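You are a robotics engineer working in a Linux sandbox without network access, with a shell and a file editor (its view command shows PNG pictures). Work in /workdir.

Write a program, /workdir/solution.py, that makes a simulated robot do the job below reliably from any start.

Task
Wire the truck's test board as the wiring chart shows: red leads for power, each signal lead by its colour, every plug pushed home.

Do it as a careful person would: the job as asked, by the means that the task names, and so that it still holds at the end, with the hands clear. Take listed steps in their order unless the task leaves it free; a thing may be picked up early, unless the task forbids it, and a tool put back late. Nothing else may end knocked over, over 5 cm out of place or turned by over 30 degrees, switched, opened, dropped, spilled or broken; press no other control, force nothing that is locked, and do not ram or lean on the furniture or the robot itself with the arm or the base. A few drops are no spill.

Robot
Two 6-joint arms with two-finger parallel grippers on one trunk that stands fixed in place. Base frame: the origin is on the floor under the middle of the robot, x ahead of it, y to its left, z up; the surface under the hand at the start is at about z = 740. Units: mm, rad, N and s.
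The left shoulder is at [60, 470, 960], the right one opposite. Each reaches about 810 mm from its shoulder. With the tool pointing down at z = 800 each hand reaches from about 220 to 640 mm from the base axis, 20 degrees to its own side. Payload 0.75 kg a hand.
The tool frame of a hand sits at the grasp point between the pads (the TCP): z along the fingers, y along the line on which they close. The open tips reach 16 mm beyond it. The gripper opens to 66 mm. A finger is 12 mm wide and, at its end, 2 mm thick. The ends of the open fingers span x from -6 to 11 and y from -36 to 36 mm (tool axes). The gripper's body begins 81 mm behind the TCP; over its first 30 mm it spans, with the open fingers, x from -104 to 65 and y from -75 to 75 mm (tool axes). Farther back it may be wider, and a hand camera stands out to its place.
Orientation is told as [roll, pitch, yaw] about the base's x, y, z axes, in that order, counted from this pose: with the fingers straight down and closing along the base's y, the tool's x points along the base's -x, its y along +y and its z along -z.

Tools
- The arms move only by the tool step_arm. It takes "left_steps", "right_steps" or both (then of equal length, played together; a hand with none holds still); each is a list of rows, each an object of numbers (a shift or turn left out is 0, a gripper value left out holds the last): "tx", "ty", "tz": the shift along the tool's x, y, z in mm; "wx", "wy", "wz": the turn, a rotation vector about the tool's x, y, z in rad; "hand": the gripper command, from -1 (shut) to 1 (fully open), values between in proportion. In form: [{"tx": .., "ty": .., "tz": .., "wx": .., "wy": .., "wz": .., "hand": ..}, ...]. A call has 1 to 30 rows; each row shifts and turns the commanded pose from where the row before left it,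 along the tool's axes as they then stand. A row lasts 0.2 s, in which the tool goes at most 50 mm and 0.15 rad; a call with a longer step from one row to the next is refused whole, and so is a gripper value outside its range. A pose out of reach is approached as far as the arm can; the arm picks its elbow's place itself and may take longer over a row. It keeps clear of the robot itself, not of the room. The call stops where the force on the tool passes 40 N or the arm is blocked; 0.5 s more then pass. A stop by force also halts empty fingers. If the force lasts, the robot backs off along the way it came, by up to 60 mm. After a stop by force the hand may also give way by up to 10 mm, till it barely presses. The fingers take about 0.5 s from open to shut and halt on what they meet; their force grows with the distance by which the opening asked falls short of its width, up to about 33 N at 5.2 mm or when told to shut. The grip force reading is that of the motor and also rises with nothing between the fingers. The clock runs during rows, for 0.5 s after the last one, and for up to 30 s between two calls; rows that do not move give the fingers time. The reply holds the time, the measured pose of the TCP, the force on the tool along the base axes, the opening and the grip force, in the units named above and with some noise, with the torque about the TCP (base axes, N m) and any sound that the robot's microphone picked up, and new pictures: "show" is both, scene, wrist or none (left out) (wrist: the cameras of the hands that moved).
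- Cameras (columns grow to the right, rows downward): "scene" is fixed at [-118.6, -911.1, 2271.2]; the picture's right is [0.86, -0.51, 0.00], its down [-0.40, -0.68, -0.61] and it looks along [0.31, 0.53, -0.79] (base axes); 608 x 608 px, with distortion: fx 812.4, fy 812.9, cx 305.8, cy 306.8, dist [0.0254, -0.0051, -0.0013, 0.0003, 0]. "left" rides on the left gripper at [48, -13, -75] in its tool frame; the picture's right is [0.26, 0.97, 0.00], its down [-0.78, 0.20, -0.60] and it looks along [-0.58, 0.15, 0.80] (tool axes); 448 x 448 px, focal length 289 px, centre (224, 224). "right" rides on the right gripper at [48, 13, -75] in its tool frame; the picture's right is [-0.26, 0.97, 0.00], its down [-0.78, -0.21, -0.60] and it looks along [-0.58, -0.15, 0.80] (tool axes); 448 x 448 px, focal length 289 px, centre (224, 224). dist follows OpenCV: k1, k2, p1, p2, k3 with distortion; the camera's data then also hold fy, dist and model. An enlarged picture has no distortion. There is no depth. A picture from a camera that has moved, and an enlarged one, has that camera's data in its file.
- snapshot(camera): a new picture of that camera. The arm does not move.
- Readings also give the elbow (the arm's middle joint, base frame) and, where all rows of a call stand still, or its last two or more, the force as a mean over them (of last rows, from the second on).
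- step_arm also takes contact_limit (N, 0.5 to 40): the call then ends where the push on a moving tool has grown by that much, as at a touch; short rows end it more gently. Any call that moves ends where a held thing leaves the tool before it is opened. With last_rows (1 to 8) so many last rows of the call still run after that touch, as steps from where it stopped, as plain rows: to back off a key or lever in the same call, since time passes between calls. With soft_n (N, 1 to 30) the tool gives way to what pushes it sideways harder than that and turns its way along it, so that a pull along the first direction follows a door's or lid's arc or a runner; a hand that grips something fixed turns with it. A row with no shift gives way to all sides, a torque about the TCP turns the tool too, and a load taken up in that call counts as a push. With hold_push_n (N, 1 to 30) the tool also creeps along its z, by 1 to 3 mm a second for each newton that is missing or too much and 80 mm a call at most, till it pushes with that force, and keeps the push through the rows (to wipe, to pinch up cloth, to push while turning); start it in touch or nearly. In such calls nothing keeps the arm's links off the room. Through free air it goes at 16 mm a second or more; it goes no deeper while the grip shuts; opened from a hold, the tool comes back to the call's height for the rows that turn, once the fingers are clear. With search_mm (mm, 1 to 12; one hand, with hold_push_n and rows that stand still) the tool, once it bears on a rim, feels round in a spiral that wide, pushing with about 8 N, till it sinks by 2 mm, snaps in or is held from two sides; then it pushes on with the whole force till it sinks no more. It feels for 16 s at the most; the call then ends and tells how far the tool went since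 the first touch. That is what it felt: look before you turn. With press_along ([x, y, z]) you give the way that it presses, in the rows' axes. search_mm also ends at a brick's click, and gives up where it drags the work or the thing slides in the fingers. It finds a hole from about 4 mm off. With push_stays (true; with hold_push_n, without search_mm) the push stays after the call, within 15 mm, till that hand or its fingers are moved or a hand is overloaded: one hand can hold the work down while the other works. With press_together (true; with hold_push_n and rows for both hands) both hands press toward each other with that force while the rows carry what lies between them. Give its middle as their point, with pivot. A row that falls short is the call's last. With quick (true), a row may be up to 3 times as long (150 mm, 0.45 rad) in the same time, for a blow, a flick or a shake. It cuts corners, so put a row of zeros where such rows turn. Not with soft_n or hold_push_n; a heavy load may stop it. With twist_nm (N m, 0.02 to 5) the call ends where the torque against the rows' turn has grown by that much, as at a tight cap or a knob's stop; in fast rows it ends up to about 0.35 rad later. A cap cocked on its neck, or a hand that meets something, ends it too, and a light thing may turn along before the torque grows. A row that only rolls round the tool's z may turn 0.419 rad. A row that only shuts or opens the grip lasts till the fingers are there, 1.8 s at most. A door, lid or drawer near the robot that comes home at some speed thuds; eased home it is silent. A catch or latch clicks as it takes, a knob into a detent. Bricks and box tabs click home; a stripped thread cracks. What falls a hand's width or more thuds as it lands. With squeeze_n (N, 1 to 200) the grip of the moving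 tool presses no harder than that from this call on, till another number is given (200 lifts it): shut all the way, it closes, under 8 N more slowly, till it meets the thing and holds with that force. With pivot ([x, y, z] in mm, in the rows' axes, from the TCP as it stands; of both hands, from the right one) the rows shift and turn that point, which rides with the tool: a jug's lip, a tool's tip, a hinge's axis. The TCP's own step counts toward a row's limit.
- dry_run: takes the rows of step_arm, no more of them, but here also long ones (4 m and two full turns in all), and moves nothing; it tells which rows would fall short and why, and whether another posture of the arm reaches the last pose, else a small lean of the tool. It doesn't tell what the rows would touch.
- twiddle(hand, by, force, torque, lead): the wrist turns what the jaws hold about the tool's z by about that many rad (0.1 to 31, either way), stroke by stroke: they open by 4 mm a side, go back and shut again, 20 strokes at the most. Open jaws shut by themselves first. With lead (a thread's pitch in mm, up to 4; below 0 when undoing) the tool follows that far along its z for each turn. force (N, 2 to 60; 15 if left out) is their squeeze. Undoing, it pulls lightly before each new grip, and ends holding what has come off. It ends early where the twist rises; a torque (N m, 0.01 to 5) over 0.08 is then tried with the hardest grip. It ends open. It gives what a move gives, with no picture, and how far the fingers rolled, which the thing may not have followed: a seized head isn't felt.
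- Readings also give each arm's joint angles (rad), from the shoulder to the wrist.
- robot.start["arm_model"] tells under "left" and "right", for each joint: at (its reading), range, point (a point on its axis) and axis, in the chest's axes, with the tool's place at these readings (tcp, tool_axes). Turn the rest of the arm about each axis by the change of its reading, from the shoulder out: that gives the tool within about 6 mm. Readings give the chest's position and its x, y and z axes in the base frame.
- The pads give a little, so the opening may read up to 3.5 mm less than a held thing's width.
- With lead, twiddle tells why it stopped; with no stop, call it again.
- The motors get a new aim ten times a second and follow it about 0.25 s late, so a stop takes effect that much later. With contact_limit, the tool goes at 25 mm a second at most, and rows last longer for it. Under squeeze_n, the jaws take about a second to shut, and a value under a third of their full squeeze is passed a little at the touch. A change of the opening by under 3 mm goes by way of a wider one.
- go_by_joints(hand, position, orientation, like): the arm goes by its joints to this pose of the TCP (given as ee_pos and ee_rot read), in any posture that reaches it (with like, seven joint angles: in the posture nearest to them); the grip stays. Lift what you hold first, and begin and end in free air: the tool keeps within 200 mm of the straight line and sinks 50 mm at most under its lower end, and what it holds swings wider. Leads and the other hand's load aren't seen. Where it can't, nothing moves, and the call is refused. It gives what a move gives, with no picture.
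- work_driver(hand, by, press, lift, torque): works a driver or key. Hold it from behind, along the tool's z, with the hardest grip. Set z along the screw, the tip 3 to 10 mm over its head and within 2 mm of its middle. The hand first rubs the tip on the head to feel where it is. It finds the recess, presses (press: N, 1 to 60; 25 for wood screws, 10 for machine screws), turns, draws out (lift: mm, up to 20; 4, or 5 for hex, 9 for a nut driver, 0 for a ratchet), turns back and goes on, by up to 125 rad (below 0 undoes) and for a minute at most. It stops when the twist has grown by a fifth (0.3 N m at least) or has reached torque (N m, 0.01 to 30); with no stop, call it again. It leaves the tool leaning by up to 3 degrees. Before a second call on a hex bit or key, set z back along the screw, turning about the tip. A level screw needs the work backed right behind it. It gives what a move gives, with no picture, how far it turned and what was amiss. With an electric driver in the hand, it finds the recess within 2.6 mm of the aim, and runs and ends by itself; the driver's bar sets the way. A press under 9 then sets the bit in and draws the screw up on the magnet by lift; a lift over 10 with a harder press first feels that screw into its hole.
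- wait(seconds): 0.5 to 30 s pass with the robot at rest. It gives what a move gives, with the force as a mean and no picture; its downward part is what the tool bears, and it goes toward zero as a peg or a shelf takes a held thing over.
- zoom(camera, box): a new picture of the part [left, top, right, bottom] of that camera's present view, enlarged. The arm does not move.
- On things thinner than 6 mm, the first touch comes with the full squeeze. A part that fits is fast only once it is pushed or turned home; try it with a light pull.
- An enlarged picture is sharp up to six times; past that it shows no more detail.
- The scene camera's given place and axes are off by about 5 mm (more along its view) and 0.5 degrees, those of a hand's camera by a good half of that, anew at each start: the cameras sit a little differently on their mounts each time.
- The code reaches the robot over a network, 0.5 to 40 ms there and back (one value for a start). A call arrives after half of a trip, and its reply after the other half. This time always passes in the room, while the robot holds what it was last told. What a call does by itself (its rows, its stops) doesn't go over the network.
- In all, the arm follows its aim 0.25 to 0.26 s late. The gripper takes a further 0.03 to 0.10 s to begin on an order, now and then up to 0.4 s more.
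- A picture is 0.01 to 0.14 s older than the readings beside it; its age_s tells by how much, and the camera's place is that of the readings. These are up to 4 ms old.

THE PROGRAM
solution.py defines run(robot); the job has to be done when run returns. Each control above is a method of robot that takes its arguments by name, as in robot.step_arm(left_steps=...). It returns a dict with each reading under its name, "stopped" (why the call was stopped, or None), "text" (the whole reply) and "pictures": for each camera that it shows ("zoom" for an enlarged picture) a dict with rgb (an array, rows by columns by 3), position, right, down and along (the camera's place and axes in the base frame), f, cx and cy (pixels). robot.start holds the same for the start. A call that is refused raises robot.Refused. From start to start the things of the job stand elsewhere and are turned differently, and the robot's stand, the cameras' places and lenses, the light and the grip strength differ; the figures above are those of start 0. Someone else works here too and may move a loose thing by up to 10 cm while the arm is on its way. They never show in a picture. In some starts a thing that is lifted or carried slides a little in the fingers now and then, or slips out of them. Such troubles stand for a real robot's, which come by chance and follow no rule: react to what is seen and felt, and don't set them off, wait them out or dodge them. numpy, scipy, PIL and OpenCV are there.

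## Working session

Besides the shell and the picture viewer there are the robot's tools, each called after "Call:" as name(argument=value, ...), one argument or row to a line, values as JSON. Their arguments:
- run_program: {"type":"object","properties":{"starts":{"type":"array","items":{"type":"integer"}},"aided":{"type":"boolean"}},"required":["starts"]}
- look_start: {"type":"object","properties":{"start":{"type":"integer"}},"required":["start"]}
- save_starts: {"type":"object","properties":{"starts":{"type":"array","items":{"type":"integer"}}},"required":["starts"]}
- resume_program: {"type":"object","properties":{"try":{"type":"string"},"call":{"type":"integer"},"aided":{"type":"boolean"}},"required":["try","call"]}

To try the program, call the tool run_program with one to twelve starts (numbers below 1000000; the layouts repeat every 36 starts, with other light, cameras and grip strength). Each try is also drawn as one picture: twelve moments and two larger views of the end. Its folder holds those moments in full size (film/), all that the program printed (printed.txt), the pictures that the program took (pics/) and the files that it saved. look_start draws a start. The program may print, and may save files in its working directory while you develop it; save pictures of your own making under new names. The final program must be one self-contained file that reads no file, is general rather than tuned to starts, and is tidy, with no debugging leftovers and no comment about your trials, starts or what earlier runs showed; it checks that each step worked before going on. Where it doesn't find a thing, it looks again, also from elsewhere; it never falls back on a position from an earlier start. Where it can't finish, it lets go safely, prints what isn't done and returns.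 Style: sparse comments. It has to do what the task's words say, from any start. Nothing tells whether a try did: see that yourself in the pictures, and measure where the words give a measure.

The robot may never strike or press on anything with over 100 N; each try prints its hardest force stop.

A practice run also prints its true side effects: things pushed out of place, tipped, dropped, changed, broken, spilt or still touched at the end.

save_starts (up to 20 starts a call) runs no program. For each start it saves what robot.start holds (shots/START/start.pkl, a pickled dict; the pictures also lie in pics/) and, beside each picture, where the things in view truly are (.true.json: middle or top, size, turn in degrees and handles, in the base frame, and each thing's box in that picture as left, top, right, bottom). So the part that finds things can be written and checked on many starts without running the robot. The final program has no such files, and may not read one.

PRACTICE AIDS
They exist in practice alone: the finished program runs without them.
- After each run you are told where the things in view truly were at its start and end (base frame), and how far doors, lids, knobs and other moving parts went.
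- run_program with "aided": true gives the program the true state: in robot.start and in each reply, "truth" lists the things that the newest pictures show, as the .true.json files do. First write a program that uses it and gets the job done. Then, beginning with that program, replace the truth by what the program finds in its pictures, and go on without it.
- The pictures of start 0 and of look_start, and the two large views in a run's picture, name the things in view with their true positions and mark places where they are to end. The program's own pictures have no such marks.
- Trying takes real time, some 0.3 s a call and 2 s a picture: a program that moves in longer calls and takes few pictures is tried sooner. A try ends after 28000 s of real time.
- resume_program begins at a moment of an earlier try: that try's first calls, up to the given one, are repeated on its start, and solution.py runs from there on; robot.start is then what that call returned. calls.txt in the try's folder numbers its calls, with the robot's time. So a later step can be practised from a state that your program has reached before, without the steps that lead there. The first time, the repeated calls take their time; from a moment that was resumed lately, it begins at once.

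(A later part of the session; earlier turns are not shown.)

```bash
cd /workdir; wc -l dev/p*.py dev/dbg.py; cat dev/p1_core.py
```

```text
   489 dev/p1_core.py
   245 dev/p1b_arm.py
   377 dev/p2_plugs.py
   422 dev/p3_task.py
   465 dev/p4_job.py
    48 dev/dbg.py
  2046 total
"""Wires the test board: finds each lead with the hand cameras, plugs in both ends and checks them.

All places are in the board's frame (mm): the origin is the middle of the row of sockets,
x goes into the board, y to the left and z up.
"""
import collections
import functools
import itertools

import cv2
import numpy as np
from scipy.ndimage import gaussian_filter1d, minimum_filter1d
from scipy.spatial import ConvexHull
from scipy.spatial.transform import Rotation

PITCH = 42.0
TABLE, TABLE_FRONT, TABLE_SIDE = -32.0, -330.0, 519.0
TOP = 22.0
HOUSINGS = [(0, 0, (190, 85, 30)), (1, 1, (88, 92, 102)), (2, 2, (175, 175, 168)), (3, 6, (28, 88, 55)),
            (7, 7, (115, 117, 125)), (8, 10, (35, 70, 150)), (11, 11, (100, 42, 130)), (12, 16, (42, 43, 46)),
            (17, 17, (52, 58, 75)), (18, 18, (112, 142, 152)), (19, 19, (150, 38, 40))]
POWER_SOCKETS = 10

SIZE = 448
FOCAL = 288.6
GAMMA = 2.2
DOWN = np.diag([-1.0, 1.0, -1.0])
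TIPS = np.array([3.3, 0.0, 16.0])
OPENING = 66.0
CARRY = 35.0
JOINTS = [0, 1, 3, 4, 5, 6]
STIFFNESS = np.array([75.0, 185.0, 150.0, 25.0, 100.0, 10.0])
X, Y, Z = np.eye(3)


# ---------------------------------------------------------------- geometry

def turn(vector):
    return cv2.Rodrigues(np.asarray(vector, float))[0]


def turn_of(R):
    return Rotation.from_matrix(R).as_rotvec()


def pose(R, p):
    M = np.eye(4)
    M[:3, :3], M[:3, 3] = R, p
    return M


def inverse(M):
    return pose(M[:3, :3].T, -M[:3, :3].T @ M[:3, 3])


def apply(M, points):
    return np.asarray(points, float) @ M[:3, :3].T + M[:3, 3]


def nudge(M, step):
    """Shifts a pose by step[:3] and turns it about its own origin by step[3:]."""
    return pose(turn(step[3:]) @ M[:3, :3], M[:3, 3] + step[:3])


def gap(A, B):
    """The step that takes pose B to pose A."""
    return np.r_[A[:3, 3] - B[:3, 3], turn_of(A[:3, :3] @ B[:3, :3].T)]


def shifted(M, by):
    return pose(M[:3, :3], M[:3, 3] + by)


def axes(*columns):
    u, _, v = np.linalg.svd(np.array(columns, float).T)
    return u @ v


def unit(v):
    return v / np.maximum(np.linalg.norm(v, axis=-1, keepdims=True), 1e-9)


def wrap(angle):
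    return (angle + np.pi) % (2 * np.pi) - np.pi


def heading_of(M):
    return np.arctan2(M[1, 0], M[0, 0])


def hand_at(point, yaw, lean):
    """The fingertips are at the point and point down, leaning by `lean` toward the heading `yaw`."""
    R = turn(Z * yaw) @ turn(-Y * lean) @ DOWN
    return pose(R, point - R @ TIPS)


def backed(hand, by):
    return shifted(hand, -by * hand[:3, 2])


def raised(hand, level=CARRY):
    return shifted(hand, max(level - apply(hand, TIPS)[2], 0) * Z)


def socket_y(k):
    return (9.5 - k) * PITCH


def sample(image, uv):
    count = uv.size // 2
    grid = np.zeros((count // 1024 + 1, 1024, 2), np.float32)
    grid.reshape(-1, 2)[:count] = uv.reshape(-1, 2)
    values = cv2.remap(image, grid, None, cv2.INTER_LINEAR, borderValue=(np.nan,) * 3)
    return values.reshape((-1,) + image.shape[2:])[:count].reshape(uv.shape[:-1] + image.shape[2:])


class View:
    """A picture of a hand camera; `cam` is the camera's pose in the board's frame."""

    def __init__(self, picture, arm):
        self.develop(picture['rgb'], arm.blur)
        self.f = picture['f']
        self.centre = np.array([picture['cx'], picture['cy']]) - 0.5
        self.arm, self.width = arm, arm.width
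        self.mount, self.cast, self.even = arm.mount, arm.cast, None
        self.cam = arm.tool() @ arm.mount
        self.free = self.finger_mask() == 0

    def develop(self, rgb, blur):
        """Undoes the blur of the lens, which acts on the light itself and not on the picture's values."""
        self.raw, self.blur = rgb, blur  #D
        light = (np.float32(rgb) / 255) ** GAMMA
        light = np.maximum(light - np.float32(blur / 2) * cv2.Laplacian(light, -1), 0.3 * light)
        self.rgb, self.light = 255 * light ** (1 / GAMMA), light.mean(2)

    def project(self, points, cam=None):
        cam = self.cam if cam is None else cam
        local = (points - cam[:3, 3]) @ cam[:3, :3]
        return local[..., :2] / np.maximum(local[..., 2:], 1.0) * self.f + self.centre

    def glimpse(self, image, points, steps, cam):
        """The image's values at the points, for each of several steps of the camera."""
        R = (Rotation.from_rotvec(steps[:, 3:]).as_matrix() @ cam[:3, :3]).astype(np.float32)
        local = (np.float32(points - cam[:3, 3]) - np.float32(steps[:, None, :3])) @ R
        return sample(image, local[..., :2] / np.maximum(local[..., 2:], 1) * self.f + self.centre)

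    def frames(self, points, margin=0, cam=None):
        """Tells which points lie within the picture, widened by a margin."""
        return (np.abs(self.project(points, cam) - SIZE / 2) < SIZE / 2 + margin).all(-1)

    def rays(self, uv):  #D
        xy = (np.asarray(uv, float) - self.centre) / self.f  #D
        return np.concatenate([xy, np.ones_like(xy[..., :1])], -1) @ self.cam[:3, :3].T  #D
    def on_level(self, uv, z):  #D
        ray = self.rays(uv)  #D
        return self.cam[:3, 3] + ray * (z - self.cam[2, 3]) / np.minimum(ray[..., 2:], -1e-3)  #D
    def motion(self, points, cam=None):
        """Pixels moved per mm that the points move, as 2 x 3 matrices."""
        cam = self.cam if cam is None else cam
        local = (points - cam[:3, 3]) @ cam[:3, :3]
        depth = np.maximum(local[:, 2, None, None], 1.0)
        return self.f / depth * (cam[:3, :2].T - local[:, :2, None] / depth * cam[:3, 2])

    def finger_mask(self, margin=0.5):
        mask = np.zeros((SIZE, SIZE), np.uint8)
        for side in (1, -1):
            for solid in FINGER:
                points = finger_points(solid, side, self.width)
                hull = cv2.convexHull(np.round(self.project(points, self.mount) * 8).astype(np.int32))
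                cv2.fillConvexPoly(mask, hull, 1, shift=3)
        reach = 2 * int(margin * self.f / 90 + 1) + 1
        return cv2.dilate(mask, cv2.getStructuringElement(cv2.MORPH_ELLIPSE, (reach, reach)))

    def cover(self, points):
        """Leaves out of account what the hull of these points hides."""
        mask = np.zeros((SIZE, SIZE), np.uint8)
        cv2.fillConvexPoly(mask, cv2.convexHull(self.project(points).astype(np.int32)), 1)
        self.free = self.free & (mask == 0)

    def masked(self, image):
        image = image.astype(np.float32)
        image[~self.free] = np.nan
        return image

    def balanced(self):
        """The picture with the table's grey at about one."""
        if self.even is None:
            rgb = self.rgb / self.cast
            grey = rgb.mean(2)[::4, ::4]
            self.even = rgb / np.float32(max(np.percentile(grey, 90), 60))
        return self.even

    def mixed(self, weights):
        return self.masked(self.balanced() @ np.float32(weights))


def strongest(response, offsets):
    """Place and height of each row's peak; the height is zero where there is none."""
    valid = np.isfinite(response).all(1)
    response = np.nan_to_num(response)
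    peak = response.argmax(1)
    valid &= (peak > 0) & (peak < response.shape[1] - 1)
    peak = np.clip(peak, 1, response.shape[1] - 2)
    a, b, c = (response[np.arange(len(peak)), peak + k] for k in (-1, 0, 1))
    place = offsets[peak] + 0.5 * (offsets[1] - offsets[0]) * (a - c) / np.minimum(a - 2 * b + c, -1e-6)
    return place, np.where(valid, b, 0.0)


def robust_fit(J, r, noise, prior_mean, prior_info):
    """Solves J x = r with a Gaussian prior, disregarding outliers."""
    x = np.zeros(J.shape[1])
    for scale in (4.0, 3.0, 2.0, 1.5, 1.5):
        weight = 1 / (1 + ((J @ x - r) / (scale * noise)) ** 2) / noise ** 2
        info = J.T @ (J * weight[:, None])
        x = np.linalg.solve(info + prior_info, J.T @ (weight * r) + prior_info @ prior_mean)
    return x, info, np.abs(J @ x - r) / noise


# ---------------------------------------------------------------- the fingers

# Blade and root of a finger: x from the tip's middle, depth from the gripping face, z.
FINGER = [np.array([[5, 0, 16], [-5, 0, 16], [5, 2, 16], [-5, 2, 16], [16.8, 5.4, -40], [16.5, 26.6, -40],
                    [-30, 7, -56], [-30, 33, -56]], float),
          np.array([[x, y, z] for y in (9, 40) for x, z in
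                    ((17, -39), (23, -43), (28, -52), (28, -60), (-30, -56))], float)]


def finger_points(points, side, width):
    points = np.asarray(points, float)
    return np.stack([points[..., 0] + TIPS[0], side * (points[..., 1] + width / 2), points[..., 2]], -1)


def study_fingers(view):
    """Finds the camera's true place on the gripper and its blur from the outlines of the open fingers."""
    outline = [((4.9, 2, 16), (11, 15.2, -14)), ((4.9, 0, 16), (-4.9, 0, 16)), ((-4.9, 0, 16), (-15.3, 2.9, -14))]
    points, along, inside = [], [], []
    for side in (1, -1):
        for ends in outline:
            a, b = finger_points(ends, side, view.width)
            for s in np.linspace(0.1, 0.9, 10):
                points.append(a + s * (b - a))
                along.append(unit(b - a))
                inside.append(finger_points((0, 4, -5), side, view.width))
    points, along, inside = np.array(points), np.array(along), np.array(inside)
    bright = np.minimum(view.rgb.max(2), 130)
    mount = nominal = view.arm.nominal_mount
    zoom = view.f / FOCAL
    for reach in (28, 16, 8, 4, 3):
        uv, motion = view.project(points, mount), view.motion(points, mount)
        normal = unit(np.einsum('nij,nj->ni', motion, along))[:, ::-1] * [1, -1]
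        normal *= np.sign(((uv - view.project(inside, mount)) * normal).sum(1))[:, None]
        offsets = np.arange(-reach * zoom, reach * zoom, 0.25)
        profile = sample(bright, uv[:, None] + normal[:, None] * offsets[:, None])
        place, height = strongest(gaussian_filter1d(profile, 4, order=1, mode='nearest'), offsets)
        seen = height > 2
        J = -np.einsum('ni,nij->nj', normal, motion)[seen]
        step = robust_fit(J, place[seen], reach * zoom / 10, nominal[:3, 3] - mount[:3, 3], np.eye(3) / 9)[0]
        mount = shifted(mount, step)
    profile = sample(view.rgb.mean(2), uv[:, None] + normal[:, None] * offsets[:, None])
    fine, coarse = (gaussian_filter1d(profile, width, order=1, mode='nearest').max(1) for width in (2, 6))
    ratio = np.nanmedian(fine / np.maximum(coarse, 0.1)) ** 2
    return mount, np.clip(2 / (ratio - 1) - 0.5, 0, 0.8)


# ---------------------------------------------------------------- the board

def board_edges():
    """Short pieces of the edges of labels and holes: middle, half length as a vector, bright side."""
    pieces = []

    def outline(middle, u, v, sign):
        for across, along in ((u, v), (-u, v), (v, u), (-v, u)):
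            count = max(2, round(np.linalg.norm(along) / (3.5 if sign < 0 else 2)))
            for s in (np.arange(count) + 0.5) / count * 2 - 1:
                pieces.append((middle + across + s * along, 0.8 * along / count, sign * unit(across)))

    for first, last, colour in HOUSINGS:
        if min(colour) < 150:
            middle = (socket_y(first) + socket_y(last)) / 2
            outline(np.array([15.27, middle, 22.25]), 7.15 * X, (16.58 + (last - first) * PITCH / 2) * Y, -1)
        for k in range(first, last + 1):
            hole = socket_y(k) * Y
            if min(colour) < 150:
                outline(hole + 15.15 * Z, 4.06 * Z, 16.58 * Y, -1)
            if k < POWER_SOCKETS:
                outline(hole, 3.21 * Z, 6.56 * Y, 1)
            else:
                for angle in np.arange(6) * np.pi / 3:
                    out = np.cos(angle) * Z + np.sin(angle) * Y
                    pieces.append((hole + 2.12 * out, 0.4 * np.cross(X, out), out))
    return [np.array(column) for column in zip(*pieces)]


def board_colours():
    points, colours = [], []
    for first, last, colour in HOUSINGS:
        for y in np.arange(socket_y(last) - 14, socket_y(first) + 15, 7.0):
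            for z in (-11, -5, 5, 15):
                points.append((0, y, z))
                colours.append((150, 150, 150) if z > 11 else colour)
            for x in (2, 12, 19, 27):
                points.append((x, y, TOP))
                colours.append((185, 185, 185) if 8 < x < 22 else colour)
            points += [(1, y, -25), (-12, y, TABLE)]
            colours += [(115, 92, 58), (140, 140, 136)]
    return np.array(points, float), np.array(colours, np.float32)


EDGE_AT, EDGE_HALF, EDGE_BRIGHT = board_edges()
EDGE_UPRIGHT, EDGE_OF_HOLE = np.abs(EDGE_BRIGHT[:, 1]) > 0.6, EDGE_AT[:, 2] < 8
PAINT_AT, PAINT = board_colours()


def best_of(score, cov, first, brood):
    """Random search for the best step within a Gaussian spread; returns the step and its score."""
    root, rng = np.linalg.cholesky(cov), np.random.default_rng(0)
    tries = rng.normal(size=(first, len(cov))) * rng.uniform(0.7, 1.8, (first, 1))
    tries[0] = 0
    values = np.zeros(0)
    for k in range(9):
        fresh = tries[len(values):]
        scores = np.concatenate([score(part @ root.T) for part in np.array_split(fresh, len(fresh) // 500 + 1)])
        values = np.r_[values, scores - 0.003 * (fresh ** 2).sum(1)]
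        order = np.argsort(-values)[:12]
        spread = 0.35 * 0.7 ** k * rng.uniform(0.2, 1.5, (12 * brood, 1))
        children = np.repeat(tries[order], brood, 0) + spread * rng.normal(size=(12 * brood, len(cov)))
        tries, values = np.vstack([tries[order], children]), values[order]
    return root @ tries[0], values[0]


def match_colours(view, cov, doubt):
    """Rough camera pose from the row of coloured housings."""
    scale = view.f / np.linalg.norm(view.cam[[0, 2], 3])
    image = view.masked(cv2.GaussianBlur(view.rgb, (0, 0), 2.5 * scale))
    near = view.frames(PAINT_AT, 2 * doubt * scale)
    points, paint = PAINT_AT[near], PAINT[near]

    def score(steps):
        seen = view.glimpse(image, points, steps, view.cam)
        valid = np.isfinite(seen[..., 0]).astype(np.float32)
        seen = np.nan_to_num(seen)
        count = valid.sum(1)[:, None] + 1e-3
        mean_seen, mean_paint = np.ones(len(points), np.float32) @ seen / count, valid @ paint / count
        flat = seen.reshape(len(steps), -1)
        both = flat @ paint.ravel() - (count * mean_seen * mean_paint).sum(1)
        own = np.einsum('ij,ij->i', flat, flat) - (count * mean_seen ** 2).sum(1)
        model = valid @ (paint ** 2).sum(1) - (count * mean_paint ** 2).sum(1)
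        return both / np.sqrt(np.abs(own * model) + 1) * (count / (count + 25))[:, 0]

    step, likeness = best_of(score, cov, *((20000, 50) if doubt > 50 else (int(60 * doubt), 5)))
    return nudge(view.cam, step) if likeness > 0.4 else view.cam


def edges_in(view, cam, margin):
    """The pieces of edge that can be made out, a step of 1 mm across each as seen, and its length in pixels."""
    rays = EDGE_AT - cam[:3, 3]
    across = unit(np.cross(rays, EDGE_HALF))
    slant = (across * EDGE_BRIGHT).sum(1)
    scale = view.f / np.maximum(rays @ cam[:3, 2], 1.0)
    chosen = view.frames(EDGE_AT, margin, cam) & (np.abs(slant) * scale > np.where(EDGE_OF_HOLE, 1.5, 0.5))
    return np.flatnonzero(chosen), (across * np.sign(slant)[:, None])[chosen], scale[chosen]


def search_edges(view, start, cov, doubt):
    """Rough camera pose from the edges: those found count for a pose, those in sight but missing against it."""
    pieces, across, scale = edges_in(view, start, min(doubt * view.f / start[2, 3], 150))
    if len(pieces) < 6:
        return start, 0.0
    grey = view.masked(cv2.GaussianBlur(view.rgb.mean(2), (0, 0), max(0.2 * np.median(scale), 0.5)))
    step = across * np.maximum(0.45, 0.9 / scale)[:, None]
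    points = np.vstack([EDGE_AT[pieces] + step, EDGE_AT[pieces] - step])
    weight = (1 + EDGE_UPRIGHT[pieces] + 0.5 * EDGE_OF_HOLE[pieces]).astype(np.float32)
    weight /= 10 + np.sum(weight * np.isfinite(sample(grey, view.project(EDGE_AT[pieces], start))))

    def score(steps):
        bright, dark = np.split(view.glimpse(grey, points, steps, start), 2, axis=1)
        return np.nan_to_num(np.clip(5 * (bright - dark) / (bright + 20), 0, 1) - 0.3) @ weight

    step, value = best_of(score, cov, int(np.clip(150 * doubt ** 2, 1500, 30000)), 30)
    return nudge(start, step), value


def edge_misses(view, cam, reach):
    """For the pieces in sight: how far off each is found (NaN if it is not), and how that changes with the camera."""
    pieces, across, scale = edges_in(view, cam, -3)
    at, offsets = EDGE_AT[pieces], np.arange(-reach - 0.5, reach + 0.51, 0.1)
    spots = (at[:, None, None] + EDGE_HALF[pieces, None, None] * np.linspace(-1, 1, 5)[:, None, None]
             + across[:, None, None] * offsets[:, None])
    profile = sample(view.masked(view.light), view.project(spots, cam)).mean(1)
    gain = 2550 / GAMMA * (profile.mean(1, keepdims=True) + 1e-4) ** (1 / GAMMA - 1)
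    response = gain * gaussian_filter1d(profile, 2.0, axis=1, order=1, mode='nearest')[:, 5:-5]
    place, height = strongest(response, offsets[5:-5])
    J, clear = -np.hstack([across, np.cross(at - cam[:3, 3], across)]), np.isfinite(response).all(1)
    return pieces[clear], np.where(height > 15, place, np.nan)[clear], J[clear], scale[clear]


def fit_edges(view, cam, cov):
    """Camera pose and its information matrix from the board's edges, or None if too few of them fit."""
    for reach in (1.2, 0.8, 0.6, 0.6):
        pieces, place, J, scale = edge_misses(view, cam, reach)
        good = np.isfinite(place)
        noise = np.hypot(0.1, 0.25 / scale[good]) * reach / 0.6
        step, info, misfit = robust_fit(J[good], place[good], noise, gap(view.cam, cam), np.linalg.inv(cov))
        cam = nudge(cam, step)
    good[good] = misfit < 1.5
    judged = good | ~EDGE_OF_HOLE[pieces] | (len(pieces) < 20)
    upright = judged & EDGE_UPRIGHT[pieces]
    view.share = '%d/%d,%d/%d' % (good.sum(), judged.sum(), good[upright].sum(), upright.sum())  #D
    if good.sum() < 0.55 * judged.sum() + 2 or good[upright].sum() < 0.6 * upright.sum() - 1:
        return None
    return cam, info


def match_board(view, cov):
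    middle = np.median(EDGE_AT[view.frames(EDGE_AT)], axis=0) - view.cam[:3, 3]
    across = np.cross(np.eye(3), unit(middle))
    moves = np.hstack([across, np.cross(middle, across)])
    doubt = np.sqrt(np.trace(moves @ cov @ moves.T))
    view.doubt = doubt  #D
    if doubt < 4.5 or np.linalg.norm(middle) < 200:
        return fit_edges(view, search_edges(view, view.cam, cov, doubt)[0], cov)
    narrowed = np.linalg.inv(np.linalg.inv(cov) + moves.T @ moves / 2.5 ** 2)
    return fit_edges(view, search_edges(view, match_colours(view, cov, doubt), narrowed, 4.0)[0], cov)


def shows_hole(view, cam, socket):
    pieces, place, _, _ = edge_misses(view, cam, 0.6)
    own = EDGE_OF_HOLE[pieces] & (np.abs(EDGE_AT[pieces, 1] - socket_y(socket)) < 10)
    found = own & (np.abs(place) < 0.35)
    return found.sum() >= max(0.65 * own.sum(), 4) and (found & EDGE_UPRIGHT[pieces]).any()


class Calibration:
    """Kalman filter for the board's place (x, y, z, yaw) and the joints' reading errors of both arms."""

    def __init__(self):
        self.state = np.r_[500.0, 0.0, 740.0 - TABLE, 0.0, np.zeros(12)]
        joints = [0.012, 0.015, 0.02, 0.05, 0.05, 0.05]
        self.cov = np.diag(np.r_[60.0, 50.0, 3.0, 0.08, joints, joints] ** 2)

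    def board(self):
        return pose(turn(Z * self.state[3]), self.state[:3])

    def drift(self, part, travel):
        """Play and sag change with every move."""
        play = np.array([0.001, 0.001, 0.0015, 0.005, 0.004, 0.005])
        change = play ** 2 * (np.minimum(np.abs(travel) / 0.02, 1) ** 2 * 0.3 + 5 * np.abs(travel))
        self.cov[part, part] += np.diag(change + 1e-8)

    def sensitivity(self, view):
        arm, into = view.arm, inverse(self.board())[:3, :3]
        M, J = arm.forward(arm.q + self.state[arm.part])
        J[:3] += np.cross(J[3:].T, M[:3, :3] @ arm.mount[:3, 3]).T
        H = np.zeros((6, len(self.state)))
        H[:3, arm.part], H[3:, arm.part] = into @ J[:3], into @ J[3:]
        H[:3, :3] = -into
        H[:, 3] = -np.r_[np.cross(Z, view.cam[:3, 3]), Z]
        return H

    def sight(self, view, socket=None):
        """Places the view by the board in it and learns from that; tells whether the board (and socket) was found."""
        if view.frames(EDGE_AT).sum() < 12:
            return False
        H = self.sensitivity(view)
        floor = np.diag(np.r_[[0.1] * 3, [0.0007] * 3] ** 2)
        for doubt in (0.0, 0.025, 0.06):
            spread = self.cov.copy()
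            spread[view.arm.part, view.arm.part] += np.diag(doubt * np.array([0.2, 0.2, 0.3, 1, 1, 1])) ** 2
            cov = H @ spread @ H.T + floor
            match = match_board(view, cov)
            if match and (socket is None or shows_hole(view, match[0], socket)):
                break
        else:
            note('  sight failed', view.f // 1, getattr(view, 'share', ''), 'nohole' if match else '')  #D
            return False
        cam, info = match
        view.prior = view.cam, cov  #D
        note('  sight', view.f // 1, doubt, '%.1f' % view.doubt, view.share, 'chi %.1f' % np.sqrt(gap(cam, view.cam) @ np.linalg.solve(cov, gap(cam, view.cam))))  #D
        self.cov = spread
        weight = np.linalg.inv(cov)
        before = self.state.copy()
        for _ in range(3):
            miss = gap(cam, view.cam) + H @ (self.state - before)
            self.state = before + self.cov @ H.T @ weight @ miss
            view.cam = view.arm.tool() @ view.arm.mount
        known = weight - weight @ np.linalg.inv(weight + info / 3) @ weight
        self.cov = self.cov - self.cov @ H.T @ known @ H @ self.cov
        view.cam = cam
        return True
```

```bash
cd /workdir; cat dev/p3_task.py
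```

```text
# ---------------------------------------------------------------- planning

WIRING = [('yellow', 0, 3), ('yellow', 1, 5), ('yellow', 2, 4), ('yellow', 6, 8), ('yellow', 7, 9),
          ('black', 10, 13), ('purple', 11, 12), ('blue', 14, 17), ('green', 15, 18), ('orange', 16, 19)]
COLOUR_AT = {k: colour for colour, *sockets in WIRING for k in sockets}
PARTNER = {k: a + b - k for _, a, b in WIRING for k in (a, b)}
LEANS = np.radians(np.arange(5, 51, 5))
TALL = 75.0
HOVER = 50.0
BULK = np.array([(x, y, z) for x in (-104, -60, -20, 20, 65) for y in (-75, -38, 0, 38, 75) for z in (-81, -111)])

# How a plug goes in: `grasp` is the hand's pose in the plug's frame, `slant` the plug's turn in the socket
# and `twist` the angle by which the closing fingers turn it on the table.
Plan = collections.namedtuple('Plan', 'cost arm grasp slant twist', defaults=(None, None, (0, 0, 0), 0))
# How a cable is pinched: at a step of its path, the hand turned by `yaw` and the plugs lying toward `heading`.
Pinch = collections.namedtuple('Pinch', 'cost arm step yaw heading')
# A lead to plug in: the first plug and its socket, the leads to be moved before and the area to be kept clear.
Goal = collections.namedtuple('Goal', 'cost lead plug socket movers area')


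def seat(shape, socket, depth=None, slant=(0, 0, 0)):
    """The pose of a plug whose tip is so deep in a socket; pushed home if no depth is given."""
    depth = shape.tip - shape.shoulder if depth is None else depth
    return pose(turn(slant), (depth, socket_y(socket), 0)) @ pose(np.eye(3), -shape.tip * X)


def lying(shape, x, y, heading):
    return pose(turn(Z * heading), (x, y, TABLE + shape.rest))


def twisted(place, angle):
    return place @ pose(turn(Z * angle), 0)


def grasp_of(shape, lean):
    """The pose of the hand in the frame of a plug that lies on the table."""
    along = (-1 - 20 * max(lean - 0.7, 0) if shape is POWER else 1) - 22 * np.tan(max(0.33 - lean, 0))
    return hand_at(np.array([along, 0, 5 * np.sin(lean) - shape.rest]), 0, lean)


def upright(place, height, yaw):
    return hand_at(np.r_[place, TABLE + height], yaw, 0)


def crowding(hand, opening):
    """Zero where the gripper is well clear of the board, infinite where it would touch."""
    blade = FINGER[0][:4] + np.linspace(0, 1, 5)[:, None, None] * (FINGER[0][[4, 6, 5, 7]] - FINGER[0][:4])
    fingers = np.vstack([finger_points(blade.reshape(-1, 3), side, opening) for side in (1, -1)])
    x, _, z = apply(hand, fingers).T
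    room = np.maximum(-x, z - TOP).min()
    x, _, z = apply(hand, BULK).T
    body = min(np.maximum(-x, z - TOP).min(), np.maximum(35 - x, z - TALL).min(), z.min() - TABLE, 130 - x.max())
    return np.inf if min(room, body - 4) < 0 else max(3 - room, 0) + max(15 - body, 0) / 3


def awkwardness(arm, hand, opening):
    """Grows as a pose nears the arm's limits or the board."""
    cost = arm.strain(hand)
    return cost + crowding(hand, opening) if cost < np.inf else cost


def stooping(arm, hand, shape):
    """How awkward it is to come down on a plug with open fingers."""
    cost = awkwardness(arm, hand, shape.width + 10)
    return cost + arm.strain(backed(hand, HOVER)) / 2 if cost < np.inf else cost


def reaching(arm, hand):
    """The pose, tipped about the fingertips if the arm cannot stretch that far or come that near."""
    tips, board = apply(hand, TIPS), arm.calibration.board()
    axis = Y if apply(board, tips)[0] < 275 else unit(np.cross(tips - apply(inverse(board), arm.shoulder), Z))
    best, least = hand, np.inf
    for angle in np.arange(0, 0.6, 0.08):
        R = turn(axis * angle) @ hand[:3, :3]
        strain = arm.strain(pose(R, tips - R @ TIPS))
        if strain < least - 0.3:
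            best, least = pose(R, tips - R @ TIPS), strain
        if strain < 0.5:
            break
    return best


def alike(A, B):
    return np.linalg.norm((A - B)[:2, 3]) < 12 and abs(wrap(heading_of(A) - heading_of(B))) < 0.5


def loop_of(socket):
    """The outline of the lead that will hang from a socket."""
    middle, half = socket_y((socket + PARTNER[socket]) / 2), abs(socket - PARTNER[socket]) * PITCH / 2
    t = np.linspace(-1, 1, 11)
    return np.c_[(0.42 * half - 172) * (1 - t ** 4), middle + half * t]


def sprung(shape, x, y, socket):
    """How far the cable turns a loose plug outward when its mate is in a socket."""
    aside = np.sign(PARTNER[socket] - socket) * (socket_y(socket) - y)
    return np.radians(0.15 * aside - 0.42 * x - 8 if shape is POWER else 0.25 * aside - 0.55 * x - 45)


def trailing(place, socket):
    """Where a loose plug is likely to lie once its mate is in a socket."""
    shape, side, (x, y) = shape_of(COLOUR_AT[socket]), np.sign(PARTNER[socket] - socket), place[:2, 3]
    heading = -side * max(-side * heading_of(place), sprung(shape, x, y, socket))
    if shape is POWER and x < -45:
        push = max(70 - side * (socket_y(socket) - y), 0) / 2
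        x, y = 0.92 * x + push, y - side * push
    return lying(shape, x, y, heading)


def overhang(points, sockets):
    """One for points under the plugs in these sockets or their raised cables, zero for those well clear."""
    apart = np.abs(points[..., 1, None] - socket_y(np.array(list(sockets)))).min(-1, initial=np.inf)
    return np.clip((points[..., 0] + 92) / 20, 0, 1) * np.clip((32 - apart) / 14, 0, 1)


def within(points, outline, margin):
    """Tells whether any of a set of points lies within a margin of the outline's hull."""
    sides = ConvexHull(outline).equations
    return (points @ sides[:, :2].T + sides[:, 2]).max(-1).min(-1) < margin


def beside(xs, ys):
    """Points on both sides of the x axis."""
    return np.vstack([patch(xs, ys, 1), patch(xs, ys, 1) * [1, -1, 1]])


def clutter_at(chart, plug):
    """How much lies beside a plug or, worse, against or on it."""
    side, others = plug.shape.width / 2, [colour for colour in chart.maps if colour != plug.colour]
    top, middle = (apply(plug.pose, beside(xs, (0.5, side - 2.7))) for xs in ((-6, 16), (-5, 7)))
    flanks, near = (apply(plug.pose, beside((-9, 9), side + np.array(ys))) for ys in ((-1.5, 3), (3, 9)))
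    cover = sum(chart.share(colour, middle if colour == 'black' else top).mean() for colour in others)
    touch = sum(chart.share(colour, flanks).mean() for colour in others)
    return 15 * chart.taken(near).mean() + 20 * touch + 50 * cover


def seating(view, colour, socket):
    """The pose of the plug in a socket and how well the picture bears it out."""
    shape = shape_of(colour)
    starts = [shifted(seat(shape, socket), -out * X) for out in np.arange(0, shape.tip - shape.shoulder + 1, 4)]
    fits = [fit_plug(view, colour, start, (3, 0.7, 0.5, 0.05, 0.06, 0.1), (1.6, 1.0, 0.7, 0.5)) for start in starts]
    M, share = max(fits, key=lambda fit: fit[1] + 0.01 * fit[0][0, 3])
    note('  seat', socket, '%.2f' % share, gap(M, starts[0]) * [1, 1, 1, 57, 57, 57])  #D
    return M, share


def carriage(lead, pinch, spot):
    """The hand's poses that lift a pinched lead till its plugs hang free, and those that lay it down on a spot.

    It comes down on an arc that keeps the cable taut, so that the plugs tip over and lie straight.
    """
    start, toward = lead.path[pinch.step], lead.path[[0, -1]].mean(0) - lead.path[pinch.step]
    leg = min(max(pinch.step, LEAD - pinch.step), 175) - 12
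    reach, yaw = leg + 44, pinch.yaw + wrap(spot[2] - pinch.heading)
    ahead = np.array([np.cos(spot[2]), np.sin(spot[2])])
    end = spot[:2] - (leg + (19 if lead.shape is POWER else 5)) * ahead
    top = np.minimum(start + 0.55 * toward, (-125, np.inf))
    up = [upright(start, 10, pinch.yaw), upright(start + 0.25 * (top - start), 0.55 * reach + 15, pinch.yaw),
          upright(top, reach + 28, pinch.yaw)]
    arc = [(end + (1.3 * reach - 32) * (1 - np.cos(angle)) * ahead, reach * np.sin(angle))
           for angle in np.radians([74, 62, 48, 32, 16, 0])]
    arc = [(arc[0][0], reach + 28)] + arc[:-1] + [(end, 3.5)]
    down = [upright(place, height, yaw) for place, height in arc]
    return [reaching(pinch.arm, hand) for hand in up], [reaching(pinch.arm, hand) for hand in down]


class Planner:
    """Knows what lies where and chooses what to do next."""

    def __init__(self, arms):
        self.arms, self.chart = arms, Chart((-170, 0), (210, 540), TABLE + 5)
        self.home, self.loose, self.leads, self.ways = {}, [], [], {}
        self.attempts, self.refusals, self.berth = np.zeros((0, 2)), [], None
        self.undone, self.laid = collections.Counter(), collections.defaultdict(list)
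        self.idle = self.restless = 0

    def take_stock(self):
        """Finds the loose plugs on the chart, the leads that they belong to and which of those lies on which."""
        before, self.loose, self.leads = self.loose, [], []
        for colour in MIXES:
            wanted = sum(COLOUR_AT[k] == colour and k not in self.home for k in COLOUR_AT)
            plugs = []
            for _, M in find_plugs(self.chart, colour, 0.75)[:wanted] if wanted else ():
                known = [plug for plug in before if plug.colour == colour and alike(plug.pose, M) and plug not in plugs]
                plug = known[0] if known else Plug(colour, M)
                plug.pose = M
                plug.score = _  #D
                plug.clutter = clutter_at(self.chart, plug) + 25 * overhang(M[:2, 3], self.home)
                plugs.append(plug)
            self.loose += plugs
            plugs += [plug for k, plug in self.home.items() if plug.colour == colour and PARTNER[k] not in self.home]
            self.leads += find_leads(self.chart, plugs) if plugs else []
        for a, b in itertools.combinations(self.leads, 2):
            votes = a.lies_on(self.chart, b)
            if votes:
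                (b if votes > 0 else a).riders.add(a if votes > 0 else b)
        self.berth = distances(self.taken_without(self.leads))

    def taken_without(self, leads):
        """Marks what else lies on the table."""
        taken = self.chart.taken(self.chart.grid) > 0.5
        for lead in leads:
            taken &= ~self.chart.near(lead.line, 5) & ~self.chart.near(lead.line[len(lead.path):], 15)
        return taken

    def attempt(self, place):
        self.attempts = np.vstack([self.attempts, place])

    def attempts_at(self, points, radius):
        """How often the fingers have gone for something here in vain."""
        return np.sum(np.linalg.norm(self.attempts[:, None] - points, axis=2).min(1, initial=np.inf) < radius)

    def ways_in(self, socket):
        """The ways to hold a plug as it goes into a socket, the best first. A slant toward the shoulder adds reach."""
        if socket not in self.ways:
            shape, ways = shape_of(COLOUR_AT[socket]), []
            slants = [(0.012, 0, 0.025), (0.025, 0, 0.05)] if shape is POWER else [(0.2, 0, 0), (0.4, 0, 0)]
            for arm, lean in itertools.product(self.arms, LEANS):
                grasp, options = grasp_of(shape, lean), []
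                for extra, slant in zip((0, 1.5, 3), -arm.side * np.array([(0, 0, 0)] + slants)):
                    hand = seat(shape, socket, slant=slant) @ grasp
                    before = raised(shifted(hand, -35 * X))
                    cost = 2 * arm.strain(hand) + crowding(hand, shape.width) + arm.strain(before)
                    options.append(Plan(cost + extra + ((lean - 0.52) / 0.3) ** 2, arm, grasp, slant))
                ways.append(min(options, key=lambda way: way.cost))
            ways.sort(key=lambda way: way.cost)
            self.ways[socket] = [way._replace(cost=way.cost - ways[0].cost) for way in ways if way.cost < np.inf]
        return self.ways[socket]

    def plan(self, place, socket):
        """The best way to take a plug from where it lies into a socket."""
        best, shape = Plan(np.inf), shape_of(COLOUR_AT[socket])
        for (extra, twist), way in itertools.product(((0, 0), (1.5, 0.2), (4, 0.38)), self.ways_in(socket)):
            cost, twist = way.cost + extra, -twist * np.sign(heading_of(place))
            if cost < best.cost:
                cost += stooping(way.arm, twisted(place, twist) @ way.grasp, shape)
                cost += 1.5 * sum(k == socket and grasp is way.grasp for k, grasp in self.refusals)
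                best = way._replace(cost=cost, twist=twist) if cost < best.cost else best
        return best

    def outlook(self, place, socket):
        """How hard it will be to take a plug into a socket if it lies about so."""
        return sum(min(self.plan(twisted(place, off), socket).cost, 25) for off in (-0.25, 0.25)) / 2

    def hardship(self, first, mate, bend, socket):
        """How hard it is to plug in both ends from these poses. The first must not pass over the other's cable.

        `bend` is the middle of the cable.
        """
        side, mouth = np.sign(PARTNER[socket] - socket), np.array([-30, socket_y(socket), 0])
        outward = side * unit(np.cross(Z, mate[:3, 3] - np.r_[bend, 0]))
        own, goal = ([first[:3, 3], mouth] - mate[:3, 3]) @ outward
        if min(own + 5, goal - 18, side * (mouth[1] - mate[1, 3]) - 18) < 0:
            return np.inf
        then = trailing(mate, socket)
        cost = max(np.linalg.norm((mate[:3, 3] - mouth)[:2]) - 200, 0) / 6 + 0.5 * gap(then, mate)[5] ** 2
        cost += (max(20 - self.chart.least(self.berth, apply(then, np.array([-8, 8])[:, None] * X)), 0) / 9) ** 2
        cost += 15 * overhang(then[:2, 3], [socket, *self.home]) + 6 * self.undone[socket]
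        cost += self.plan(first, socket).cost if cost < 30 else 0
        return cost + 0.6 * self.outlook(then, PARTNER[socket]) if cost < 30 else cost

    def trouble(self, lead, plug, socket):
        """How hard it is to plug in a lead from where it lies, beginning with this plug."""
        if len(lead.plugs) < 2:
            return np.inf
        cost = sum((1.0 if end is plug else 0.6) * (end.clutter + 6 * self.attempts_at(end.pose[:2, 3], 12))
                   for end in lead.loose)
        if lead.socket is not None:
            return cost + self.plan(plug.pose, socket).cost
        crossed = (lead.winding > 0) != ((plug is lead.plugs[0]) == (socket < PARTNER[socket]))
        cost += (14 if lead.shape is POWER else 7) * crossed
        return cost + self.hardship(plug.pose, plug.mate.pose, lead.middle, socket)

    def goals(self, lead):
        for socket in COLOUR_AT:
            free = COLOUR_AT[socket] == lead.colour and socket not in self.home
            if free and (PARTNER[socket] == lead.socket or lead.socket is None and PARTNER[socket] not in self.home):
                for plug in lead.loose or [None]:
                    yield plug, socket

    def choose(self):
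        """The lead that can be plugged in after the fewest moves of itself and of others."""
        def piled(leads):
            more = set().union(leads, *[lead.riders for lead in leads])
            return more if more == leads else piled(more)

        goals = []
        for lead in self.leads:
            whole = lead.socket is None
            bearable = (7 if whole else 15) + 3 * min(self.restless, 4 if whole else 1)
            others = [other for other in self.leads if other is not lead and other.socket is None
                      and (whole or lead not in other.riders)]
            for plug, socket in self.goals(lead):
                loop, trouble = loop_of(socket), self.trouble(lead, plug, socket)
                in_loop = {other for other in others if within(other.marks, loop, 22)}
                choices = [(bearable, in_loop | {lead}, loop)]
                if trouble < bearable:
                    swept = np.vstack([loop, lead.path])
                    if whole:
                        swept = np.vstack([swept, apply(trailing(plug.mate.pose, socket), 18 * X)[:2]])
                    in_sweep = {other for other in others if within(other.marks[-len(other.loose):], swept, 8)}
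                    choices.append((trouble, in_loop | in_sweep, swept))
                for cost, movers, area in choices:
                    movers = {other for other in piled(movers | lead.riders) if other is lead or other in others}
                    movers -= set(others) if self.idle > 16 else set()
                    cost += sum(10 + 2 * self.attempts_at(other.path, 6) for other in movers)
                    cost += abs(lead.path[-1, 1] - socket_y(socket)) / 200 - 200 * (not whole)
                    cost += 3 * sum(k in (socket, PARTNER[socket]) for k, _ in self.refusals)
                    goals.append(Goal(cost, lead, plug, socket, movers, area))
        return min(goals, key=lambda goal: goal.cost, default=None)

    def spots(self, lead, goal):
        """Places to lay a lead as (cost, (x, y, heading) of its plugs), the best first."""
        chart, whole = self.chart, lead.socket is None
        spots = np.array(list(itertools.product(np.arange(-290, -60, 10), np.arange(-480, 481, 10),
                                                np.arange(-4, 5) * 0.3)))
        cos, sin = np.cos(spots[:, 2:]), np.sin(spots[:, 2:])

        def laid(xs):
            x, y = np.array([(x, y * min((x + 162) / 22, 1) ** 0.5 * whole) for x in xs for y in (-22, 22)]).T
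            return np.stack([spots[:, :1] + cos * x - sin * y, spots[:, 1:2] + sin * x + cos * y], -1)

        plugs, cable = laid((-15, 0, 15, 30)), laid(np.arange(-161 if whole else -70, -20, 7))
        marks = laid((-140, -70, 0) if whole else (0,))
        room = distances(self.taken_without([lead]) | ~chart.seen & on_table(chart.grid, 15))
        loose = chart.near(np.vstack([np.zeros((0, 2))] + [other.line for other in self.leads if other is not lead]), 2)
        cost = (np.maximum(28 - chart.least(room, plugs), 0) / 6) ** 2
        cost += 7 * np.clip((12 - chart.least(distances(loose), cable)) / 10, 0, 1)
        cost += 100 * ~(on_table(plugs, 25).all(1) & on_table(cable, 20).all(1) & (plugs[..., 0] < -40).all(1))
        cost += 12 * overhang(plugs[:, 2:6], self.home).max(1) + np.maximum(np.abs(marks[..., 1]).max(1) - 450, 0) / 8
        own = [goal.socket] if lead is goal.lead else [socket for _, socket in self.goals(lead)]
        ends = socket_y(np.array([sorted((k, PARTNER[k] if whole else k)) for k in own]).reshape(-1, 2))
        astray = np.abs(spots[:, 1:2] - np.clip(spots[:, 1:2], ends[:, 1], ends[:, 0])).min(1, initial=1000)
        cost += astray / 200 + np.clip((astray - 30) / 15, 0, 14 if lead is goal.lead else 6)
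        cost -= spots[:, 0] / 100 * (lead is goal.lead)
        pending = [a for _, a, b in WIRING if not {a, b} <= set(self.home)]
        blocked = sum(within(marks, loop_of(a), 28) for a in pending if lead.shape is POWER or a not in own)
        if lead is goal.lead and goal.movers == {lead}:
            cost += 0.3 * blocked
        else:
            cost += 4 * np.minimum(blocked, 2) + 30 * within(marks, goal.area, 28) * (lead is not goal.lead)
        if whole:
            cost += 3 * spots[:, 2] ** 2 + np.maximum(TABLE_FRONT + 100 - spots[:, 0] + 70 * abs(sin[:, 0]), 0) / 12
        else:
            outward = np.maximum(sprung(lead.shape, *spots.T[:2], lead.socket), 0)
            cost += 8 * (spots[:, 2] - outward * np.sign(lead.socket - goal.socket)) ** 2
            span = np.linalg.norm(cable[:, 0] - (-30, socket_y(lead.socket)), axis=1)
            cost += np.maximum(span - 190, 0) / 4 + np.maximum(50 - np.abs(spots[:, 1] - socket_y(lead.socket)), 0) / 6
        order = np.argsort(cost)
        return [(cost[k], spots[k]) for k in np.r_[order[:40], order[40:2400:12]]]

    def pinches(self, lead):
        """Ways to pinch a lead near its middle, the best first."""
        options = []
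        for step in np.arange(14, 295, 10):
            place, along = lead.path[step], lead.along[step]
            frame = pose(turn(Z * np.arctan2(along[1], along[0])), np.r_[place, 0])
            cost = abs(step - LEAD / 2) / 10 + 5 * self.attempts_at(place, 8) + 100 * ~on_table(place, -14)
            cost += 25 * self.chart.taken(apply(frame, beside((-6, 6), (5, 11)))).mean()
            cost += 20 * max(0.6 - self.chart.share(cable_of(lead.colour), lead.path[step - 5:step + 6]).mean(), 0)
            inward = np.sign(apply(inverse(frame), np.r_[lead.path[[0, -1]].mean(0), 0])[1])
            for arm, yaw in itertools.product(self.arms, heading_of(frame) + np.array([0, np.pi])):
                hand = reaching(arm, upright(place, 0, yaw))
                total = cost + awkwardness(arm, hand, 22) + np.abs(hand[2, :2]) @ (4, 16)
                options.append(Pinch(total, arm, step, yaw, heading_of(frame) + inward * np.pi / 2))
        return sorted((pinch for pinch in options if pinch.cost < 100), key=lambda pinch: pinch.cost)

    def prospect(self, lead, spot, sockets, earlier):
        """How hard a lead will be to plug in from a spot. If it has been laid out before, it keeps its bends."""
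        there = lying(lead.shape, *spot)
        plugs, bend = [there @ pose(np.eye(3), y * Y) for y in (22, -22)], apply(there, -160 * X)
        if earlier and len(lead.plugs) == 2:
            then = lying(lead.shape, *earlier[-1])
            if np.linalg.norm(apply(then, -160 * X)[:2] - lead.middle) < 50:
                move = there @ inverse(then)
                plugs, bend = [move @ plug.pose for plug in lead.plugs], apply(move, np.r_[lead.middle, 0])
        return min(20, *[self.hardship(*plugs[::way], bend[:2], socket) for way in (1, -1) for socket in sockets])

    def plan_shift(self, lead, goal):
        """The pinch and the spot for moving a whole lead, or None."""
        pinches, best, least = self.pinches(lead), None, 80.0
        pinches = [pinch for arm in self.arms for pinch in [p for p in pinches if p.arm is arm][:10]]
        sockets = frozenset((goal.socket, PARTNER[goal.socket]))
        earlier, wide = (self.laid[sockets], 40) if lead is goal.lead else (self.laid[lead.colour, len(self.home)], 70)
        for cost, spot in self.spots(lead, goal):
            cost += 4 * sum(np.linalg.norm((spot - other) * (1, 1, 150)) < wide for other in earlier)
            if lead is goal.lead and any(cost + pinch.cost < least for pinch in pinches):
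                cost += self.prospect(lead, spot, sockets, earlier)
            for pinch in pinches:
                if cost + pinch.cost < least:
                    up, down = carriage(lead, pinch, spot)
                    total = cost + pinch.cost + abs(wrap(spot[2] - pinch.heading))
                    total += (pinch.arm.strain(up[-1]) + pinch.arm.strain(down[0])) / 2
                    total += max(TABLE_FRONT + 40 - apply(down[-1], TIPS)[0], 0) / 4
                    total += awkwardness(pinch.arm, down[-1], 16) if total < least else 0
                    if total < least and pinch.arm.turns_freely(up[-1], down[0]):
                        best, least = (pinch, spot), total
        note(' shift cost %.1f' % least); self.last = least  #D
        if best:
            earlier.append(best[1])
        return best

    def plan_move(self, plug, goal):
        """How to hold the loose plug of a half plugged lead and a better place for it, or None."""
        shape, best, least = plug.shape, None, 40.0
        if overhang(plug.pose[:2, 3], self.home) > 0.6:
            return None
        hindrance = plug.clutter / 3 + 6 * self.attempts_at(plug.pose[:2, 3], 12)
        holds = [Plan(hindrance + stooping(arm, plug.pose @ grasp, shape), arm, grasp)
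                 for arm in self.arms for grasp in (grasp_of(shape, lean) for lean in LEANS[:7])]
        for cost, spot in self.spots(goal.lead, goal):
            place = lying(shape, *spot)
            cost += 1.5 * self.outlook(trailing(place, goal.lead.socket), goal.socket) if cost < least else 0
            for hold in holds:
                if hold.cost < 22 and cost + hold.cost < least:
                    total = cost + hold.cost + stooping(hold.arm, place @ hold.grasp, shape)
                    if total < least and hold.arm.turns_freely(plug.pose @ hold.grasp, place @ hold.grasp):
                        best, least = (hold, place), total
        note(' move cost %.1f' % least); self.last = least  #D
        return best
```

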